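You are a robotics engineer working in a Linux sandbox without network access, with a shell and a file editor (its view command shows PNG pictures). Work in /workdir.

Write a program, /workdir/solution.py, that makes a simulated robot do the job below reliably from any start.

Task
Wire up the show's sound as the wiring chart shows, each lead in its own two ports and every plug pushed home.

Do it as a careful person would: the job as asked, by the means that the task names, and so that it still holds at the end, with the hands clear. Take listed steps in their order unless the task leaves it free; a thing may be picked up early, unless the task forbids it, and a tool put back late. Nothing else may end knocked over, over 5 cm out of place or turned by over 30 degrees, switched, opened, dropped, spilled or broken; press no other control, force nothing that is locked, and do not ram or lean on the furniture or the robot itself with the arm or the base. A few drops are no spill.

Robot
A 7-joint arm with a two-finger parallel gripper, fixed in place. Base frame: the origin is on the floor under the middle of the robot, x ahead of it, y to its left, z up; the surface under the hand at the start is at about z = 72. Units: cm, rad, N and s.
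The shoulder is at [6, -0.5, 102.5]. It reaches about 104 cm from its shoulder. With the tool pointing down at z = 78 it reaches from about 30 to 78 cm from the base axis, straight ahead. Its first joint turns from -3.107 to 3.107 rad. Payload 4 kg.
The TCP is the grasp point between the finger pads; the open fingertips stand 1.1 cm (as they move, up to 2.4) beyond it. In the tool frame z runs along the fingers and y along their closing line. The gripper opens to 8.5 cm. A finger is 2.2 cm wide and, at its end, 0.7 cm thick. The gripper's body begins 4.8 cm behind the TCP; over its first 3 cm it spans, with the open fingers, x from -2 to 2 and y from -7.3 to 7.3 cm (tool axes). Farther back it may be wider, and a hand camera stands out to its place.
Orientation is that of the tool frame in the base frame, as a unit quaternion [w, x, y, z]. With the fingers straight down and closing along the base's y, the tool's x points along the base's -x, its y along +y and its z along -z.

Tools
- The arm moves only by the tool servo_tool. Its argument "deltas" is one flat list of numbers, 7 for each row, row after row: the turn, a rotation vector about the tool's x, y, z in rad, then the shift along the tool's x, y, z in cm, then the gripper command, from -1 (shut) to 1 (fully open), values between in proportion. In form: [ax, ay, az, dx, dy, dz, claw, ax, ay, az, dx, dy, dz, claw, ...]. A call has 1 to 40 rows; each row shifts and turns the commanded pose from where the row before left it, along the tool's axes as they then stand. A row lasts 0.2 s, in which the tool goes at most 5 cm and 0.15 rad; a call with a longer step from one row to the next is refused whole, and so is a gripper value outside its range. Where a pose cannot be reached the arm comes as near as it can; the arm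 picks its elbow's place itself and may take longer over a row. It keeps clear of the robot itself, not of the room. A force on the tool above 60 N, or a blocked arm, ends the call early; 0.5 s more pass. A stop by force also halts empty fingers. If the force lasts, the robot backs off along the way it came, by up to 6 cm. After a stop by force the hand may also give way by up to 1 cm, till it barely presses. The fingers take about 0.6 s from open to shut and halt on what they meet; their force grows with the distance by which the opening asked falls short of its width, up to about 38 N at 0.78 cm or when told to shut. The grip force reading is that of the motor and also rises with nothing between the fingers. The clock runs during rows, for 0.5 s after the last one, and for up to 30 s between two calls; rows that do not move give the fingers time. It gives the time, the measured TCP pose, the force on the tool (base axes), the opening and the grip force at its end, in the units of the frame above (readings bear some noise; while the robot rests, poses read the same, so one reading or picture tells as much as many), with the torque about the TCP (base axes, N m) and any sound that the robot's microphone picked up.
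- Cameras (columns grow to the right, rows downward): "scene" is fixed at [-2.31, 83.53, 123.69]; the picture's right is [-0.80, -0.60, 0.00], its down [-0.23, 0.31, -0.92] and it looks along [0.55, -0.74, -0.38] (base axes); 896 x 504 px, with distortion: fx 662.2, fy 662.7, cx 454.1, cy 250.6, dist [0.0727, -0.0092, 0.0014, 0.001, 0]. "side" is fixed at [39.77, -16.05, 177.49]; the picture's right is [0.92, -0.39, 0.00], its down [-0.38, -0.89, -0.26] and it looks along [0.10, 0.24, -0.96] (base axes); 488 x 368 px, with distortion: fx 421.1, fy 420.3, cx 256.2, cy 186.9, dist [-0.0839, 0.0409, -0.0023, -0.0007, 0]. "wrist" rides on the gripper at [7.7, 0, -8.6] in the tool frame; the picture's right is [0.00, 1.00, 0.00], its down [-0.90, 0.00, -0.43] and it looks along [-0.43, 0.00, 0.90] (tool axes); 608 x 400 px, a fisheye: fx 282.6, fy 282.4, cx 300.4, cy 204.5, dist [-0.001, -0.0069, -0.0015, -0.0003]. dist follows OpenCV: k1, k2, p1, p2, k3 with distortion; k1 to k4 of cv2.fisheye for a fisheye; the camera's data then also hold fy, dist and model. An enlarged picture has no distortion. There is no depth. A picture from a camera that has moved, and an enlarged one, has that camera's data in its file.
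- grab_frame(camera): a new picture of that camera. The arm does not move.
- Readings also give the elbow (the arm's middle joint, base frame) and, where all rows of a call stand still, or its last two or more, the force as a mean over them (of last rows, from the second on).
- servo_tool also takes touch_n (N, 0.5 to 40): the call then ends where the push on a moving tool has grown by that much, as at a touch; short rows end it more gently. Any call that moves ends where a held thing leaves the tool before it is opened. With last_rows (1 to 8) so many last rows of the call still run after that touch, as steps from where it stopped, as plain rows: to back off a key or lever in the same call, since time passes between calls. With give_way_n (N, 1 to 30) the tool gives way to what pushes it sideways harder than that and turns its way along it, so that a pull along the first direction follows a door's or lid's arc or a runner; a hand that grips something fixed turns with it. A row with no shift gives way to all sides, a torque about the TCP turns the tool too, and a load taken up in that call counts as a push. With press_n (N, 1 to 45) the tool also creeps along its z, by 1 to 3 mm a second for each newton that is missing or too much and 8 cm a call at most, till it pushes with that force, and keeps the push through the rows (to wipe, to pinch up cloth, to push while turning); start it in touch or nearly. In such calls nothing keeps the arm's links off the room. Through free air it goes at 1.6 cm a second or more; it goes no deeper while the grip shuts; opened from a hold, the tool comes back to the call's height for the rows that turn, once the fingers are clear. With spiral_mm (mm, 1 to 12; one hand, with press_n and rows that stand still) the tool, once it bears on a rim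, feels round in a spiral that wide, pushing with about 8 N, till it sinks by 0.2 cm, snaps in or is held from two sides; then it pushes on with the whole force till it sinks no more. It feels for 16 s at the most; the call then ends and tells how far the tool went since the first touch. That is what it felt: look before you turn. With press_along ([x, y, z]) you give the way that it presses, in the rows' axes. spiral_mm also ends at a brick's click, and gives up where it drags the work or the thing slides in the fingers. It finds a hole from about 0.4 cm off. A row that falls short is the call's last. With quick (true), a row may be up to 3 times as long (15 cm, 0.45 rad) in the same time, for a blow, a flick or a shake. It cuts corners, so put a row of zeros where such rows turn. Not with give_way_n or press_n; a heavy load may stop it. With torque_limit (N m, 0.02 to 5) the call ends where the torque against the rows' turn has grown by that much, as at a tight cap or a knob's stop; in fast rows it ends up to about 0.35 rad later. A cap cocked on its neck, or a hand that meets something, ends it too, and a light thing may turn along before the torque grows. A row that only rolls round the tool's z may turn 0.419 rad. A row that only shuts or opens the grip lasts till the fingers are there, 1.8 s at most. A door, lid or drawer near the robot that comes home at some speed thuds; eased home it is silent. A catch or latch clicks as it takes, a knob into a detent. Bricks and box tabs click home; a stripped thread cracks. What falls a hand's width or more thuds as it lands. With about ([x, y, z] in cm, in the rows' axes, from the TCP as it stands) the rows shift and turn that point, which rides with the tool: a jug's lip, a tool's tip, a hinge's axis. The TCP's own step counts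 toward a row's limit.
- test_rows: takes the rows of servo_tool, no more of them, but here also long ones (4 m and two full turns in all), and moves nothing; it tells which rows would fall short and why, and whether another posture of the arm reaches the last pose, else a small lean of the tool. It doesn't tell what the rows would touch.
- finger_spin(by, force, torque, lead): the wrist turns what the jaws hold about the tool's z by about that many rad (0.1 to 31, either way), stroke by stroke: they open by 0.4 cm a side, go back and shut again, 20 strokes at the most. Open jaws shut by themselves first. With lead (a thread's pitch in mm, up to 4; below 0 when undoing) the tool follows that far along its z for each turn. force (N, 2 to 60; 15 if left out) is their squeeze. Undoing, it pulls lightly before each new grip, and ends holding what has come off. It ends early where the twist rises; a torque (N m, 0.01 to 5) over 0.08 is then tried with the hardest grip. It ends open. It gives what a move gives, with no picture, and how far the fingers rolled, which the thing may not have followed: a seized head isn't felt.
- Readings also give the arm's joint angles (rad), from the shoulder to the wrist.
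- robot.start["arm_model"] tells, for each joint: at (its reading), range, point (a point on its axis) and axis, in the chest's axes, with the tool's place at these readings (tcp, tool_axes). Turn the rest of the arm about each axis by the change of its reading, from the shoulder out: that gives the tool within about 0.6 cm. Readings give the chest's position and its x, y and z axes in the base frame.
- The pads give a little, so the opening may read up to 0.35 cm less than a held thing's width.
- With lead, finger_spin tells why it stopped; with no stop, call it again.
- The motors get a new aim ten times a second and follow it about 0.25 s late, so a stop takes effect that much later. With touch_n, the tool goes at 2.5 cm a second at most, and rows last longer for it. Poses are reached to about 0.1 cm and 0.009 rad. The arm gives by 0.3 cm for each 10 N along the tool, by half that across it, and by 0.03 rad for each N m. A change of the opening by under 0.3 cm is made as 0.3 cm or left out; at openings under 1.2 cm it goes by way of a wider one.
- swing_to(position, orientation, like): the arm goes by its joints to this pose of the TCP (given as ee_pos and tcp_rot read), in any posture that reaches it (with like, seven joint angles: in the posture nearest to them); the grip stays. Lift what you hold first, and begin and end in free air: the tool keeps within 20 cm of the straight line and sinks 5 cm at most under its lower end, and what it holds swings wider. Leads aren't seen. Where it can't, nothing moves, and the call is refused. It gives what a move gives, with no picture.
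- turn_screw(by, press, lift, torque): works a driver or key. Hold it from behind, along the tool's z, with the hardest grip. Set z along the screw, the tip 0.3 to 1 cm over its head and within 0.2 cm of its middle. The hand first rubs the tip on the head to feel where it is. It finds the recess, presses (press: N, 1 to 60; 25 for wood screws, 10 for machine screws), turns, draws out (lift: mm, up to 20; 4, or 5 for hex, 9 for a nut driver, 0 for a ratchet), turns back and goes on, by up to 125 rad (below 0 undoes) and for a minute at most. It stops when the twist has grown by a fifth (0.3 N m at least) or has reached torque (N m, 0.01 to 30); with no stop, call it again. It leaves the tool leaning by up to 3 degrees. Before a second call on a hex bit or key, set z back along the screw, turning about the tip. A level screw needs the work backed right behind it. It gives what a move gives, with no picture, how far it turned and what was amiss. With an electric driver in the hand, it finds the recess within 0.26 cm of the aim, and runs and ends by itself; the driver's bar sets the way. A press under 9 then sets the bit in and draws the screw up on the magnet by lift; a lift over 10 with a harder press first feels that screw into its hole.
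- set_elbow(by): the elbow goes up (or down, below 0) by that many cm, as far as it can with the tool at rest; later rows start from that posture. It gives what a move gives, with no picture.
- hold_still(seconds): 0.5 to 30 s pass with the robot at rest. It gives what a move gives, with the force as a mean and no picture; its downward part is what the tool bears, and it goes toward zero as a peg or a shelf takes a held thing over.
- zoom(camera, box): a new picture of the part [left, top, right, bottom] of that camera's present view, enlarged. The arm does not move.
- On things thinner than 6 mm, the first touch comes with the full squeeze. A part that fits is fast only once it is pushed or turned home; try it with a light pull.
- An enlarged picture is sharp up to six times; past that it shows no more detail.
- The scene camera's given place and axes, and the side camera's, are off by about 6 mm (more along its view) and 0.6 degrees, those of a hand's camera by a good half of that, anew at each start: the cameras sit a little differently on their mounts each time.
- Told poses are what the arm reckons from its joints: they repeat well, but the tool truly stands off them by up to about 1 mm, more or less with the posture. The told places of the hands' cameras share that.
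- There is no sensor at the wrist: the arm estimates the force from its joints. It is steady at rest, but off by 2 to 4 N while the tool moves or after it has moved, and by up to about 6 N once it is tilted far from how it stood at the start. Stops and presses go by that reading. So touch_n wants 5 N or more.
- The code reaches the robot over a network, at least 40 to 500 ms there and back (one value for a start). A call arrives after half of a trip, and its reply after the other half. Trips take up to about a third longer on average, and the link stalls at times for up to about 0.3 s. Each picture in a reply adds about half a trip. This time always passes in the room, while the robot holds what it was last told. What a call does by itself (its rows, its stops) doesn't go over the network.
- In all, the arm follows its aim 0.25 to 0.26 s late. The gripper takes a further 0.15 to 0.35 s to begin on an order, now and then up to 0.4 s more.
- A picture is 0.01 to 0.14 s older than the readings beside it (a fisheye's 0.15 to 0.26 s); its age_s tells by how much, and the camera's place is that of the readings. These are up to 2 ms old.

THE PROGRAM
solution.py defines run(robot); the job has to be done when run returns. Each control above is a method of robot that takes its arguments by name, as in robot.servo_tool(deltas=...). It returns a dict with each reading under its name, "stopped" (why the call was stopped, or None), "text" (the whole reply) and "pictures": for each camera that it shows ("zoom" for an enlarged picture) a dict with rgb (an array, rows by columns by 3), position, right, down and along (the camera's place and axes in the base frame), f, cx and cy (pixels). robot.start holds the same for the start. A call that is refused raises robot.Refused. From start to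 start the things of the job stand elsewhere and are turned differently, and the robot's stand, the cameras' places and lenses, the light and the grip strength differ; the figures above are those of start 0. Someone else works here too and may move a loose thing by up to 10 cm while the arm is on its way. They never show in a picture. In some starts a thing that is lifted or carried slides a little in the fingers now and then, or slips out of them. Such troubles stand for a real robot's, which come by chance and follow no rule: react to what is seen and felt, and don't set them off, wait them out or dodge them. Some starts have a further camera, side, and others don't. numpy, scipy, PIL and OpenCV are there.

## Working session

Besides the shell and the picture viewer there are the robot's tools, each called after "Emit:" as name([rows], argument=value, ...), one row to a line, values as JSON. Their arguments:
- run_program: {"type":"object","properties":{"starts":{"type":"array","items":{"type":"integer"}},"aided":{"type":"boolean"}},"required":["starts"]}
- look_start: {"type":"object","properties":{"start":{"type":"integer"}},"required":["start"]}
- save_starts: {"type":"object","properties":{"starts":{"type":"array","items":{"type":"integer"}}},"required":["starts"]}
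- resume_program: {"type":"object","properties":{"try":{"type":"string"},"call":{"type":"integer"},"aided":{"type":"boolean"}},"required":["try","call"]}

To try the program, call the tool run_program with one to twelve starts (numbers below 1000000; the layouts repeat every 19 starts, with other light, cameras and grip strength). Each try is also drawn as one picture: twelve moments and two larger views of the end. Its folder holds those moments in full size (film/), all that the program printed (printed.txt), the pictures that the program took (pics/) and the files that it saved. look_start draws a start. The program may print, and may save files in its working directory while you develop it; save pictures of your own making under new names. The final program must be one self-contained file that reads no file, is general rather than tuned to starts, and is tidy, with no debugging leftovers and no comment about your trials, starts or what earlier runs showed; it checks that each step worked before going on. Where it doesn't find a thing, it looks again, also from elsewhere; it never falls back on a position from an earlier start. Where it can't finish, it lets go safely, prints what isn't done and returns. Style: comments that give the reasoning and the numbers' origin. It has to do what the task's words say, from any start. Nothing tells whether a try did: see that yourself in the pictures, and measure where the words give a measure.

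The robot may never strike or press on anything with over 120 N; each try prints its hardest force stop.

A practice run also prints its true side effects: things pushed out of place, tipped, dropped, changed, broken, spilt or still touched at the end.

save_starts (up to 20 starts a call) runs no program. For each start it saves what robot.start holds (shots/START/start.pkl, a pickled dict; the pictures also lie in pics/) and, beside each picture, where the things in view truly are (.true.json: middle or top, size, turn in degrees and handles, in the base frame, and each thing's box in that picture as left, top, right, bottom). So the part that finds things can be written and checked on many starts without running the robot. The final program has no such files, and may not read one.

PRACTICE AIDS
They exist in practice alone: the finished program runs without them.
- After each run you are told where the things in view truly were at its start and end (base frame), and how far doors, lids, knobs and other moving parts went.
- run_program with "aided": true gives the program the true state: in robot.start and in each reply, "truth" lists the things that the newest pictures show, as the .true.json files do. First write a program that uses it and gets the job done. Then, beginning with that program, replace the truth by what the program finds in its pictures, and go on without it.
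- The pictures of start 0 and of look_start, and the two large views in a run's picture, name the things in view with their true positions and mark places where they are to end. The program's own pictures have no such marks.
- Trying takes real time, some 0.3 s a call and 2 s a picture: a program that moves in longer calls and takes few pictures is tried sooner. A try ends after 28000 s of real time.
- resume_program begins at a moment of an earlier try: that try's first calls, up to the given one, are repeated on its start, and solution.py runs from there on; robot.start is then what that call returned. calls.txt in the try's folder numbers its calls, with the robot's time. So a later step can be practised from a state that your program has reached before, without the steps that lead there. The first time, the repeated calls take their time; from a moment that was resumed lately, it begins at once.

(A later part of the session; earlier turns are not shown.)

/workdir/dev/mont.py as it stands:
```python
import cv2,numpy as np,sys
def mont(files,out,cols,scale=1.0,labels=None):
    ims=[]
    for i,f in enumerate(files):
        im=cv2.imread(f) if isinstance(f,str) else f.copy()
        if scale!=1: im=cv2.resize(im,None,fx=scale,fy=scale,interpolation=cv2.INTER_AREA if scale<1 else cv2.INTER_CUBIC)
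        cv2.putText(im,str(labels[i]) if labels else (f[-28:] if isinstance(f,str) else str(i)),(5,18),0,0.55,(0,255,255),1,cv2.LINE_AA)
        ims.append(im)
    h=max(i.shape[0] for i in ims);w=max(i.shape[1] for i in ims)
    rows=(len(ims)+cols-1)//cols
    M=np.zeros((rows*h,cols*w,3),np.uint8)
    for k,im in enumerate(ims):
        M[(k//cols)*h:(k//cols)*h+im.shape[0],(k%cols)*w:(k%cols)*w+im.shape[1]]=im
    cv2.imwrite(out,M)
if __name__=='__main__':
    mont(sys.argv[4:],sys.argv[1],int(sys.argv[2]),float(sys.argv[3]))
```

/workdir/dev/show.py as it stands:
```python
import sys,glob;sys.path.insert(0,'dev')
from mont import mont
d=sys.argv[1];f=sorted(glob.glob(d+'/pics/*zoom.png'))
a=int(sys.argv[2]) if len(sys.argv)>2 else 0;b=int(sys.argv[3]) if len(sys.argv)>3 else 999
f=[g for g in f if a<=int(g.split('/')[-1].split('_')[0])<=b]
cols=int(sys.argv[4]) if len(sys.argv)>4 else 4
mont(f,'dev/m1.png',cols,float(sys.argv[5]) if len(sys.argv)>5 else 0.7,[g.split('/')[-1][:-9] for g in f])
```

```bash
cd /workdir; sed -n '/^yellow/,/^red/p' runs/013_start0/debug.txt | cut -c1-250; python3 dev/show.py runs/013_start0 36 999 5 0.45
```

```text
yellow [(array([-5.6,  8.9,  0.6]), 274), (array([-2.1,  9.3,  0.6]), 286)]
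  #38 servo t=56/65 [-11.58   7.54  14.87] [16. 10.  0.] F[ 1. -2. -1.] o=8.51 q=[ 0.2  0.5 -0.2  1.8  0.2  0.7 -0.3]  
  #39 zoom
END 0.1 [-2.13  9.28  0.88] [16.17 16.    0.  ]
  #41 servo t=59/69 [-2.12  9.31  2.89] [16. 16.  0.] F[ 1. -1. -1.] o=3.63 q=[ 0.2  0.8 -0.2  1.7  0.3  0.4 -0.3]  
  #42 servo t=61/71 [-2.13  9.27  0.96] [16. 16.  0.] F[ 0. -1. -2.] o=3.63 q=[ 0.2  0.8 -0.1  1.7  0.3  0.4 -0.3]  
  #43 servo t=62/74 [-2.08  9.34  1.05] [16. 16.  0.] F[ 0. -1. -0.] o=2.60 q=[ 0.2  0.8 -0.1  1.7  0.3  0.4 -0.3]  
  #44 servo t=65/77 [-9.15  9.3   1.3 ] [16. 16.  0.] F[ 1. -1. -1.] o=2.55 q=[ 0.4  0.7 -0.1  1.9  0.3  0.2 -0.4]  
ENDOK yellow 0.1 2.55
  #45 servo t=66/78 [-9.1   9.3   1.35] [16. 16.  0.] F[ 1. -1. -1.] o=3.63 q=[ 0.3  0.7 -0.1  1.9  0.3  0.2 -0.4]  
  #46 servo t=67/79 [-9.06  9.26  7.33] [16. 16.  0.] F[ 0. -2. -2.] o=3.63 q=[ 0.3  0.6 -0.1  1.9  0.3  0.4 -0.4]  
  #48 servo t=70/82 [-19.8   17.89  25.89] [-0. 10.  0.] F[ 1. -2. -2.] o=3.63 q=[ 0.6  0.3 -0.1  1.6  0.2  1.1 -0.8]  
  #49 zoom
  #51 servo t=76/88 [-6.37  9.29  8.59] [-85.  14.   6.] F[ 2. -1. -0.] o=3.63 q=[ 0.7  0.8  0.3  1.5  0.1  0.9 -2. ]  
  #52 zoom
GRASP yellow [-5.57  9.49  0.51] [-86.08  14.     6.  ] 2.2 0.36
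  #54 servo t=79/93 [-5.68  9.5   2.6 ] [-86.  14.   6.] F[ 1. -2. -1.] o=2.23 q=[ 0.7  0.9  0.3  1.5  0.   0.8 -2. ]  
  #55 servo t=81/94 [-5.5   9.47  0.53] [-86.  14.   6.] F[ 2. -2.  0.] o=2.23 q=[ 0.7  0.9  0.3  1.5  0.   0.8 -2. ]  
  #56 servo t=83/96 [-5.49  9.47  0.56] [-86.  14.   6.] F[ 2. -2.  0.] o=1.20 q=[ 0.7  0.9  0.3  1.5  0.   0.8 -2. ]  
  #57 zoom
  #59 servo t=88/115 [-5.66 19.89  3.95] [-0. 14.  0.] F[ 2. -2. -2.] o=1.20 q=[ 0.5  0.8 -0.1  1.6  0.4  0.6 -0.9]  
  #60 zoom
  #61 servo t=90/120 [-3.54 19.87  3.86] [-0. 14.  0.] F[ 0. -2. -0.] o=1.20 q=[ 0.5  0.9 -0.1  1.5  0.4  0.6 -0.9]  
  #62 servo t=108/177 [-2.02 19.9   3.86] [ 0. 13. -0.] F[-6. -4. -1.] o=1.15 q=[ 0.5  0.9 -0.1  1.4  0.4  0.7 -0.8] {'press_n': 30, 'spiral_mm': 3} the tool went since the first touch: [0.46, -0.04, -0.04]
front [-0.16 -0.05 -0.06] False
  #63 servo t=110/180 [-2.02 19.91  3.87] [ 0. 13. -0.] F[ 1. -1.  0.] o=2.37 q=[ 0.5  0.9 -0.1  1.4  0.4  0.7 -0.8]  
  #64 servo t=112/181 [-3.4  19.75  9.77] [ 0. 14. -1.] F[ 1. -1. -2.] o=2.37 q=[ 0.5  0.8 -0.1  1.4  0.3  0.8 -0.8]  
  #66 servo t=115/183 [-12.5   19.87  15.71] [-0. 11. -1.] F[ 1. -2. -1.] o=2.37 q=[ 0.6  0.6 -0.2  1.6  0.3  0.9 -0.9]  
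  #67 zoom
  #69 servo t=119/188 [-19.83 -17.94  26.29] [-0. 11. -1.] F[ 0.  0. -1.] o=2.37 q=[-0.3  0.1 -0.   1.9 -0.   0.9  0.3]  
  #70 zoom
green [(array([ -5.3, -11.5,   0.7]), 87), (array([ -1.5, -11.7,   0.7]), 86)]
  #72 servo t=123/191 [-11.67 -11.46  15.25] [-4. 11. -1.] F[ 1. -1. -1.] o=2.37 q=[-0.1  0.4 -0.   1.9  0.1  0.6 -0.1]  
  #73 zoom
END 0.0 [ -1.84 -11.75   1.01] [-3.51 12.    0.  ]
  #75 servo t=126/194 [ -1.43 -12.07   3.63] [-4. 13. -1.] F[ 1. -1. -1.] o=3.56 q=[-0.   0.8 -0.   1.7  0.1  0.4 -0.1]  
  #76 servo t=128/195 [ -1.43 -12.11   1.63] [-4. 13. -1.] F[ 1. -2.  0.] o=3.56 q=[-0.   0.8 -0.   1.7  0.1  0.4 -0.1]  
  #77 servo t=129/196 [ -1.43 -12.11   1.64] [-4. 13. -1.] F[ 1. -2.  1.] o=2.55 q=[-0.   0.8 -0.   1.7  0.1  0.4 -0.1]  
  #78 servo t=131/198 [ -8.48 -12.08   1.97] [-4. 13. -1.] F[-0. -2. -1.] o=2.55 q=[-0.   0.7 -0.   2.   0.1  0.3 -0.1]  
ENDOK green 0.0 2.55
  #79 servo t=132/199 [ -8.47 -12.08   1.96] [-4. 13. -1.] F[ 0. -2. -1.] o=3.68 q=[-0.   0.7 -0.   2.   0.1  0.3 -0.1]  
  #80 servo t=134/200 [ -8.61 -12.02   7.94] [-4. 13. -1.] F[-0. -0. -1.] o=3.68 q=[-0.1  0.6 -0.   1.9  0.1  0.4 -0.1]  
  #82 servo t=137/203 [-19.86 -17.96  26.27] [-0. 11. -1.] F[ 0. -1. -0.] o=3.68 q=[-0.4  0.1 -0.1  1.9 -0.   0.9  0.3]  
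  #83 zoom
  #85 servo t=142/208 [ -6.31 -12.06   9.1 ] [ 86.  13. -10.] F[-0.  0. -1.] o=3.68 q=[-0.5  0.7 -0.5  1.8  0.1  0.6  1.6]  
  #86 zoom
GRASP green [ -5.27 -12.06   0.62] [86.22 14.   -9.  ] 2.4 0.47
  #88 servo t=146/211 [ -5.3  -12.4    3.16] [ 86.  13. -10.] F[ 0. -1. -2.] o=2.37 q=[-0.5  0.8 -0.5  1.8  0.2  0.5  1.6]  
  #89 servo t=147/213 [ -4.91 -12.41   1.23] [ 86.  13. -10.] F[ 1. -1.  0.] o=2.37 q=[-0.5  0.9 -0.4  1.7  0.2  0.4  1.6]  
  #90 servo t=149/215 [ -4.81 -12.46   1.44] [ 86.  13. -10.] F[ 0. -1.  2.] o=0.00 q=[-0.5  0.9 -0.4  1.7  0.2  0.4  1.6]  
  #91 servo t=151/218 [ -4.83 -12.46   1.46] [ 86.  13. -10.] F[ 0.  0. -2.] o=2.39 q=[-0.5  0.9 -0.4  1.7  0.2  0.4  1.6]  
  #92 servo t=152/219 [ -5.91 -12.27   7.21] [ 86.  13. -10.] F[ 1. -1. -2.] o=2.39 q=[-0.5  0.7 -0.5  1.8  0.2  0.6  1.6]  
TROUBLE Trouble('the fingers shut to 0.00 cm, not 1.40')
  #94 servo t=156/223 [-19.82 -10.    26.15] [-0. 11. -1.] F[ 2. -1. -1.] o=2.39 q=[-0.1  0.1 -0.1  1.9  0.   0.9 -0. ]  
  #95 zoom
orange [(array([-14.6,  -7.2,   0.7]), 73), (array([-10.6,  -7.8,   0.7]), 65)]
  #97 servo t=162/230 [-14.5   -7.79   8.65] [73. 13. -1.] F[ 0.  0. -0.] o=2.39 q=[-0.4  0.6 -0.4  2.  -0.   0.6  1.4]  
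  #98 zoom
GRASP orange [-14.74  -7.76   0.32] [71.39 14.    0.  ] 2.4 0.0
  #100 servo t=167/235 [-14.42  -8.07   2.69] [71. 13. -1.] F[ 2. -1. -1.] o=2.39 q=[-0.4  0.7 -0.3  2.  -0.   0.4  1.4]  
  #101 servo t=168/236 [-14.35  -8.15   0.7 ] [71. 13. -1.] F[-1. -0. -1.] o=2.39 q=[-0.4  0.8 -0.3  2.   0.   0.3  1.4]  
  #102 servo t=170/238 [-14.34  -8.15   0.71] [71. 13. -1.] F[-1. -0. -1.] o=1.40 q=[-0.4  0.8 -0.3  2.   0.   0.3  1.4]  
  #103 zoom
  #105 servo t=176/256 [ -7.17 -36.1    4.57] [-0. 15. -1.] F[ 1. -0. -2.] o=1.40 q=[-0.5  0.8  0.   1.7 -0.3  0.5  0.8]  
  #106 zoom
  #107 servo t=177/260 [ -5.1  -36.04   4.54] [-0. 15. -1.] F[-2.  1. -1.] o=1.40 q=[-0.5  0.8  0.   1.6 -0.3  0.5  0.8]  
  #108 servo t=185/280 [ -4.34 -36.47   4.7 ] [-0. 15. -1.] F[-7. -1. -1.] o=0.00 q=[-0.5  0.8  0.   1.6 -0.3  0.5  0.8] {'press_n': 30, 'spiral_mm': 3} the tool went since the first touch: [0.73, -0.42, 0.13] | stopped in row 3: the held thing left 
front [-2.5  -0.71  1.12] False
  #109 servo t=186/281 [ -4.36 -36.47   4.68] [-0. 15. -1.] F[ 2. -1. -2.] o=2.39 q=[-0.5  0.8  0.   1.6 -0.3  0.5  0.8]  
  #110 servo t=188/283 [ -6.45 -36.37  10.44] [-0. 15. -1.] F[ 1. -2. -2.] o=2.39 q=[-0.5  0.7  0.1  1.6 -0.3  0.6  0.8]  
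  #112 servo t=190/285 [-12.94 -35.86  15.76] [-0. 10.  0.] F[ 1. -1. -0.] o=2.39 q=[-0.5  0.5  0.1  1.7 -0.2  0.8  0.8]  
  #113 zoom
  #115 servo t=196/290 [-20.06  14.92  25.67] [-0. 10.  0.] F[ 2. -1. -1.] o=2.39 q=[ 0.6  0.3 -0.1  1.7  0.2  1.  -0.7]  
  #116 zoom
red [(array([-15. ,  15.7,   0.6]), 254), (array([-13.1,  16.4,   0.6]), 270)]
```

View /workdir/dev/m1.png

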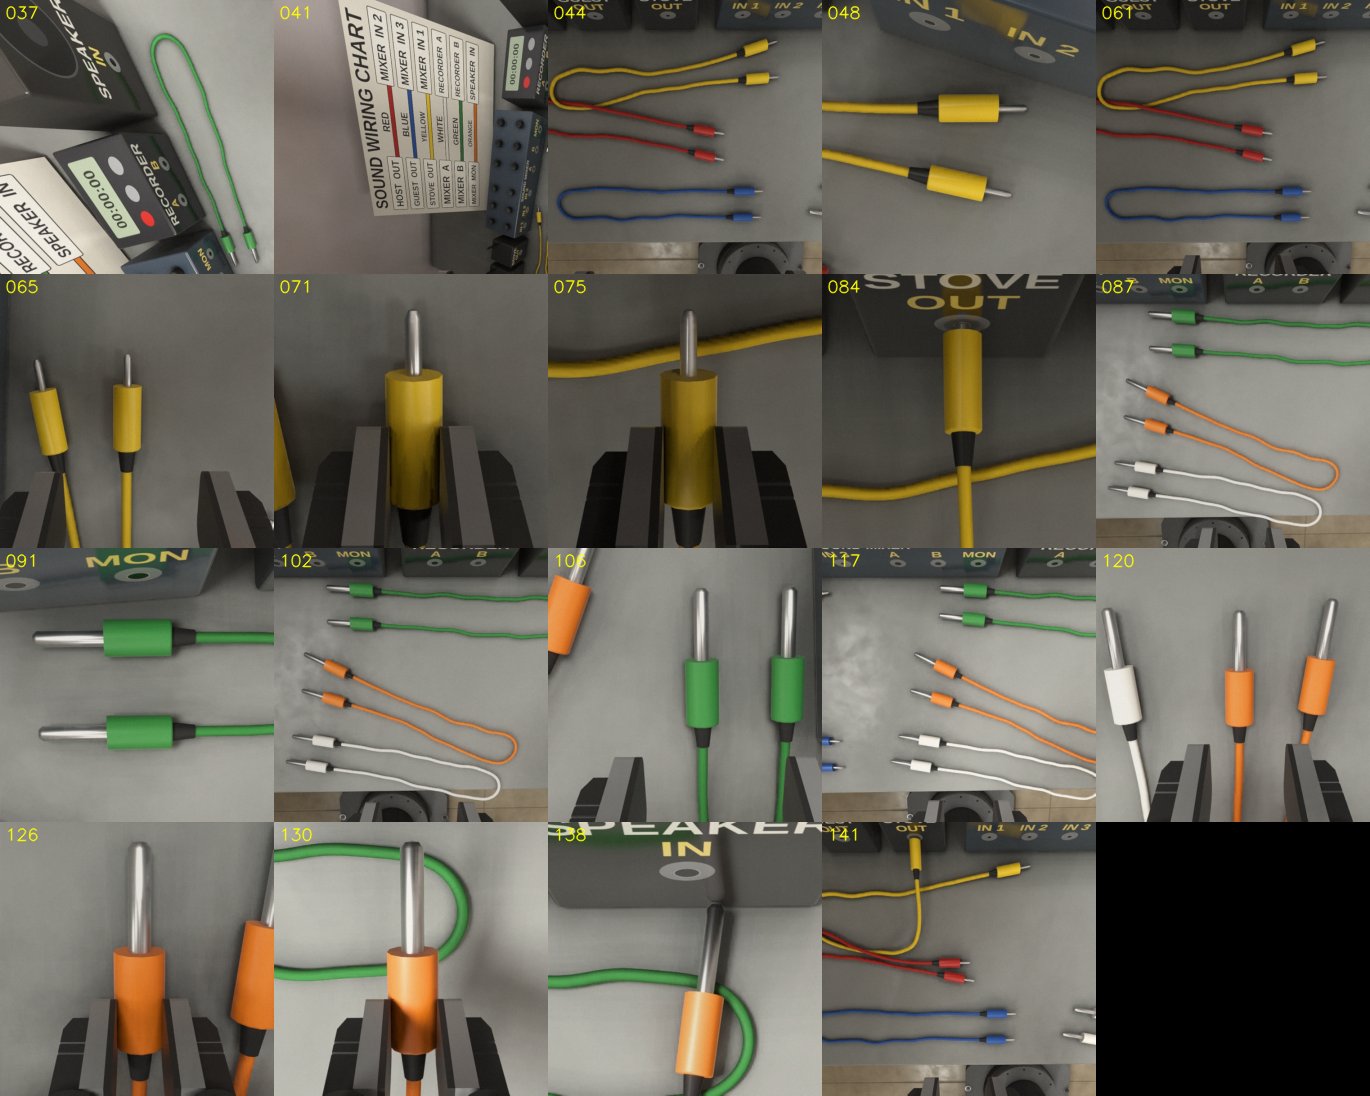

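```bash
cd /workdir; for i in 3 4; do echo == $i; grep -A5 -E '^(GRASP|END )' runs/013_start$i/debug.txt | cut -c1-110 | grep -v zoom; done; python3 dev/show.py runs/013_start4 42 135 6 0.38
```

```text
== 3
END 0.1 [-2.   13.2   0.88] [-17.92  20.     0.  ]
  #43 servo t=62/74 [-2.   13.27  2.9 ] [-18.  20.   0.] F[-0. -0. -2.] o=3.64 q=[-0.3  1.   0.5  1.3 -0.1  0.
  #44 servo t=63/76 [-2.02 13.38  0.91] [-18.  20.   0.] F[-1. -1. -1.] o=3.64 q=[-0.3  1.   0.5  1.3 -0.1  0.
  #45 servo t=65/80 [-2.02 13.45  1.16] [-18.  20.   0.] F[-1. -1.  0.] o=2.52 q=[-0.3  1.   0.5  1.3 -0.1  0.
  #46 servo t=67/83 [-8.96 13.45  1.57] [-18.  20.   0.] F[-1. -2. -2.] o=2.52 q=[-0.1  1.   0.5  1.5 -0.1  0.
ENDOK yellow 0.1 2.52
--
GRASP yellow [-5.51 14.73  0.53] [-102.38   10.      9.  ] 2.2 2.7
  #56 servo t=78/96 [-5.79 15.    2.8 ] [-102.   10.    9.] F[-1. -0. -1.] o=2.20 q=[-0.3  1.2  0.8  1.  -0.5 
  #57 servo t=80/98 [-5.53 14.96  0.81] [-102.   10.    9.] F[-2. -1.  1.] o=2.20 q=[-0.3  1.2  0.8  1.  -0.5 
  #58 servo t=81/100 [-5.48 15.11  1.18] [-102.   10.    9.] F[-2. -1.  3.] o=0.00 q=[-0.3  1.2  0.8  1.  -0.5
  #59 servo t=83/103 [-5.47 15.11  1.2 ] [-102.    9.   10.] F[-2. -1.  1.] o=2.20 q=[-0.3  1.2  0.8  1.  -0.5
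  #60 servo t=84/104 [-6.48 15.09  6.79] [-102.    9.   10.] F[-1. -1. -1.] o=2.20 q=[-0.2  1.1  0.8  1.  -0.5
--
END 0.0 [-1.82 -6.7   1.08] [-7.22 16.    0.  ]
  #68 servo t=93/115 [-1.82 -6.53  3.23] [-8. 16.  0.] F[-1. -1. -1.] o=3.60 q=[-0.5  0.7  0.5  1.9 -0.3  0.3 
  #69 servo t=95/116 [-1.86 -6.45  1.23] [-8. 16.  0.] F[-1. -0. -0.] o=3.60 q=[-0.6  0.8  0.4  1.9 -0.3  0.3 
  #70 servo t=96/118 [-1.88 -6.5   1.34] [-8. 16.  0.] F[-1. -1.  1.] o=2.52 q=[-0.6  0.8  0.4  1.9 -0.3  0.3 
  #71 servo t=98/121 [-8.88 -6.56  1.55] [-7. 17.  0.] F[-1. -1. -0.] o=2.52 q=[-0.4  0.7  0.5  2.1 -0.4  0.2 
ENDOK green 0.0 2.52
--
GRASP green [-5.61 -6.8   0.52] [83.21 14.   -6.  ] 2.4 0.31
  #85 servo t=117/139 [-5.69 -6.8   2.49] [83. 14. -6.] F[-1. -1. -1.] o=2.40 q=[-1.3  0.7 -0.3  2.1  0.3  0.2
  #86 servo t=118/140 [-5.48 -6.85  0.47] [83. 14. -6.] F[-1.  0. -0.] o=2.40 q=[-1.2  0.7 -0.3  2.1  0.3  0.1
  #87 servo t=120/141 [-5.48 -6.85  0.47] [83. 14. -6.] F[-1. -0.  0.] o=1.44 q=[-1.2  0.7 -0.3  2.1  0.3  0.1
  #90 servo t=124/153 [ -7.25 -25.08   3.81] [ 0. 14. -5.] F[-1. -1. -1.] o=1.40 q=[-0.9  0.6  0.4  2.3 -0.2  
--
GRASP orange [-17.77  -8.15   0.24] [62.29 10.    0.  ] 2.4 0.26
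  #106 servo t=150/199 [-17.79  -8.16   2.2 ] [62. 10.  0.] F[-0.  0. -0.] o=2.40 q=[-0.9  0.6 -0.1  2.3 -0.  
  #107 servo t=151/200 [-17.75  -8.12   0.17] [62. 10.  0.] F[-1.  0.  1.] o=2.40 q=[-0.9  0.7 -0.1  2.3 -0.  
  #108 servo t=152/202 [-17.75  -8.13   0.21] [62. 10.  0.] F[-1.  0.  1.] o=1.40 q=[-0.9  0.7 -0.1  2.3 -0.  
  #111 servo t=157/220 [ -7.32 -35.52   3.4 ] [ 0. 10. -0.] F[-1. -1. -1.] o=1.44 q=[-1.6  0.5  0.   2.3 -0.2 
--
GRASP red [-16.68  11.75   0.53] [-99.67  10.    -9.  ] 2.2 1.91
  #127 servo t=179/261 [-16.51  11.59   2.51] [-99.  10.  -9.] F[-1. -1. -0.] o=2.08 q=[-0.5  1.   0.1  1.2 -0
  #128 servo t=180/263 [-16.81  11.6    0.54] [-99.  10.  -9.] F[-1. -1.  0.] o=2.08 q=[-0.5  1.   0.1  1.3 -0
  #129 servo t=182/265 [-16.81  11.61   0.55] [-99.  10.  -9.] F[-1. -1.  1.] o=1.16 q=[-0.5  1.   0.1  1.3 -0
  #132 servo t=187/289 [-5.91 36.02  3.89] [-0. 10. 25.] F[-1. -1.  0.] o=1.16 q=[-0.6  1.1 -0.3  1.   0.4  0.
== 4
END 0.25 [-5.04 13.1   0.73] [11.66  4.    0.  ]
  #43 servo t=69/79 [-5.04 13.18  2.75] [12.  4.  0.] F[-0.  1.  0.] o=3.64 q=[-0.6  0.9  0.2  1.3 -0.2  0.9 -
  #44 servo t=70/83 [-5.01 13.2   0.78] [12.  4.  0.] F[-2.  1.  2.] o=3.64 q=[-0.6  1.   0.2  1.3 -0.2  0.8 -
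  #45 servo t=73/91 [-4.86 13.2   1.18] [12.  4.  1.] F[-1. -0.  4.] o=2.56 q=[-0.6  1.   0.2  1.3 -0.2  0.8 -
  #46 servo t=75/95 [-11.98  13.19   1.57] [12.  4.  0.] F[1. 1. 1.] o=2.56 q=[-0.5  0.9  0.2  1.5 -0.2  0.7 -
ENDOK yellow 0.25 2.56
--
GRASP yellow [-8.81 12.6   0.53] [-77.04  10.    -9.  ] 2.2 0.87
  #56 servo t=89/110 [-8.4  12.81  2.96] [-77.   9.  -9.] F[-1.  0.  1.] o=2.23 q=[-0.4  1.1  0.6  1.  -0.5  1
  #57 servo t=90/113 [-8.66 12.77  0.97] [-77.   9.  -9.] F[-0.  0.  2.] o=2.23 q=[-0.4  1.2  0.5  1.  -0.5  1
  #58 servo t=92/118 [-8.6  12.86  1.2 ] [-77.   9.  -9.] F[-0.  0.  4.] o=0.00 q=[-0.4  1.2  0.5  1.  -0.5  1
  #59 servo t=93/122 [-8.69 12.79  0.99] [-77.   9.  -9.] F[-0. -0.  3.] o=2.21 q=[-0.4  1.2  0.5  1.  -0.5  1
  #60 servo t=94/124 [-7.76 12.92  7.03] [-77.   9.  -9.] F[-1.  1.  1.] o=2.21 q=[-0.4  1.1  0.6  0.9 -0.4  1
--
END 0.0 [ -1.72 -14.3    1.08] [-3.89 12.    0.  ]
  #68 servo t=104/134 [ -1.62 -14.16   3.24] [-4. 12.  0.] F[-1.  1.  0.] o=3.60 q=[-0.8  0.7  0.4  2.  -0.4  
  #69 servo t=106/135 [ -1.57 -14.2    1.26] [-4. 12.  0.] F[-2.  1.  2.] o=3.60 q=[-0.8  0.7  0.3  2.  -0.4  
  #70 servo t=108/140 [ -1.6  -14.24   1.48] [-4. 12.  0.] F[-2.  0.  3.] o=2.59 q=[-0.8  0.7  0.3  2.  -0.4  
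  #71 servo t=110/142 [ -8.65 -14.31   1.94] [-4. 12.  0.] F[-2.  1. -0.] o=2.59 q=[-0.7  0.6  0.3  2.2 -0.4  
ENDOK green 0.0 2.59
--
GRASP green [ -4.97 -14.32   0.64] [ 91.33  10.   -12.  ] 2.4 0.84
  #81 servo t=123/155 [ -5.28 -14.28   3.04] [ 91.  10. -12.] F[-1. -0. -0.] o=2.40 q=[-1.3  0.6 -0.1  2.2 -0.
  #82 servo t=125/156 [ -4.82 -14.28   1.07] [ 91.  10. -12.] F[-0.  0.  1.] o=2.40 q=[-1.3  0.7 -0.1  2.2 -0.
  #83 servo t=127/159 [ -4.68 -14.31   1.45] [ 91.  10. -12.] F[-1. -0.  5.] o=0.00 q=[-1.3  0.7 -0.1  2.2 -0.
  #84 servo t=128/163 [ -4.7  -14.32   1.39] [ 91.  10. -12.] F[-0.  0.  1.] o=2.40 q=[-1.3  0.7 -0.1  2.2 -0.
  #85 servo t=130/164 [ -6.07 -14.36   7.04] [ 91.  11. -12.] F[-1. -0.  0.] o=2.40 q=[-1.2  0.5 -0.1  2.2 -0.
--
GRASP orange [-15.72 -21.3    0.52] [110.75  14.     6.  ] 2.4 0.32
  #97 servo t=154/189 [-15.48 -21.25   2.55] [111.  14.   6.] F[-1.  1.  1.] o=2.40 q=[-1.6  0.7 -0.3  2.2 -0.
  #98 servo t=156/191 [-15.65 -21.32   0.59] [111.  14.   6.] F[0. 1. 1.] o=2.40 q=[-1.6  0.7 -0.3  2.2 -0.1  
  #99 servo t=157/193 [-15.65 -21.31   0.58] [111.  14.   6.] F[0. 1. 1.] o=1.40 q=[-1.6  0.7 -0.3  2.2 -0.1  
  #102 servo t=163/218 [ -7.29 -35.46   3.94] [ 0. 14. 15.] F[-1.  1.  0.] o=1.40 q=[-2.2  0.6 -0.3  2.3 -1.  
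--
GRASP red [-9.39  0.15  0.32] [-103.24   14.      0.  ] 2.2 0.97
  #118 servo t=192/274 [-9.3   0.19  2.3 ] [-103.   14.   -0.] F[-2.  2.  1.] o=2.08 q=[-0.5  0.9  0.4  1.5 -0
  #119 servo t=194/276 [-9.31  0.16  0.31] [-103.   14.   -0.] F[-1.  2.  2.] o=2.08 q=[-0.5  0.9  0.4  1.5 -0
  #120 servo t=196/278 [-9.3   0.17  0.34] [-103.   14.   -0.] F[-0.  2.  2.] o=1.20 q=[-0.5  0.9  0.4  1.5 -0
  #123 servo t=202/303 [-5.64 36.38  3.83] [-0. 14. 25.] F[-0.  1. -0.] o=1.20 q=[-0.6  1.1 -0.2  1.1  0.3  0.
```

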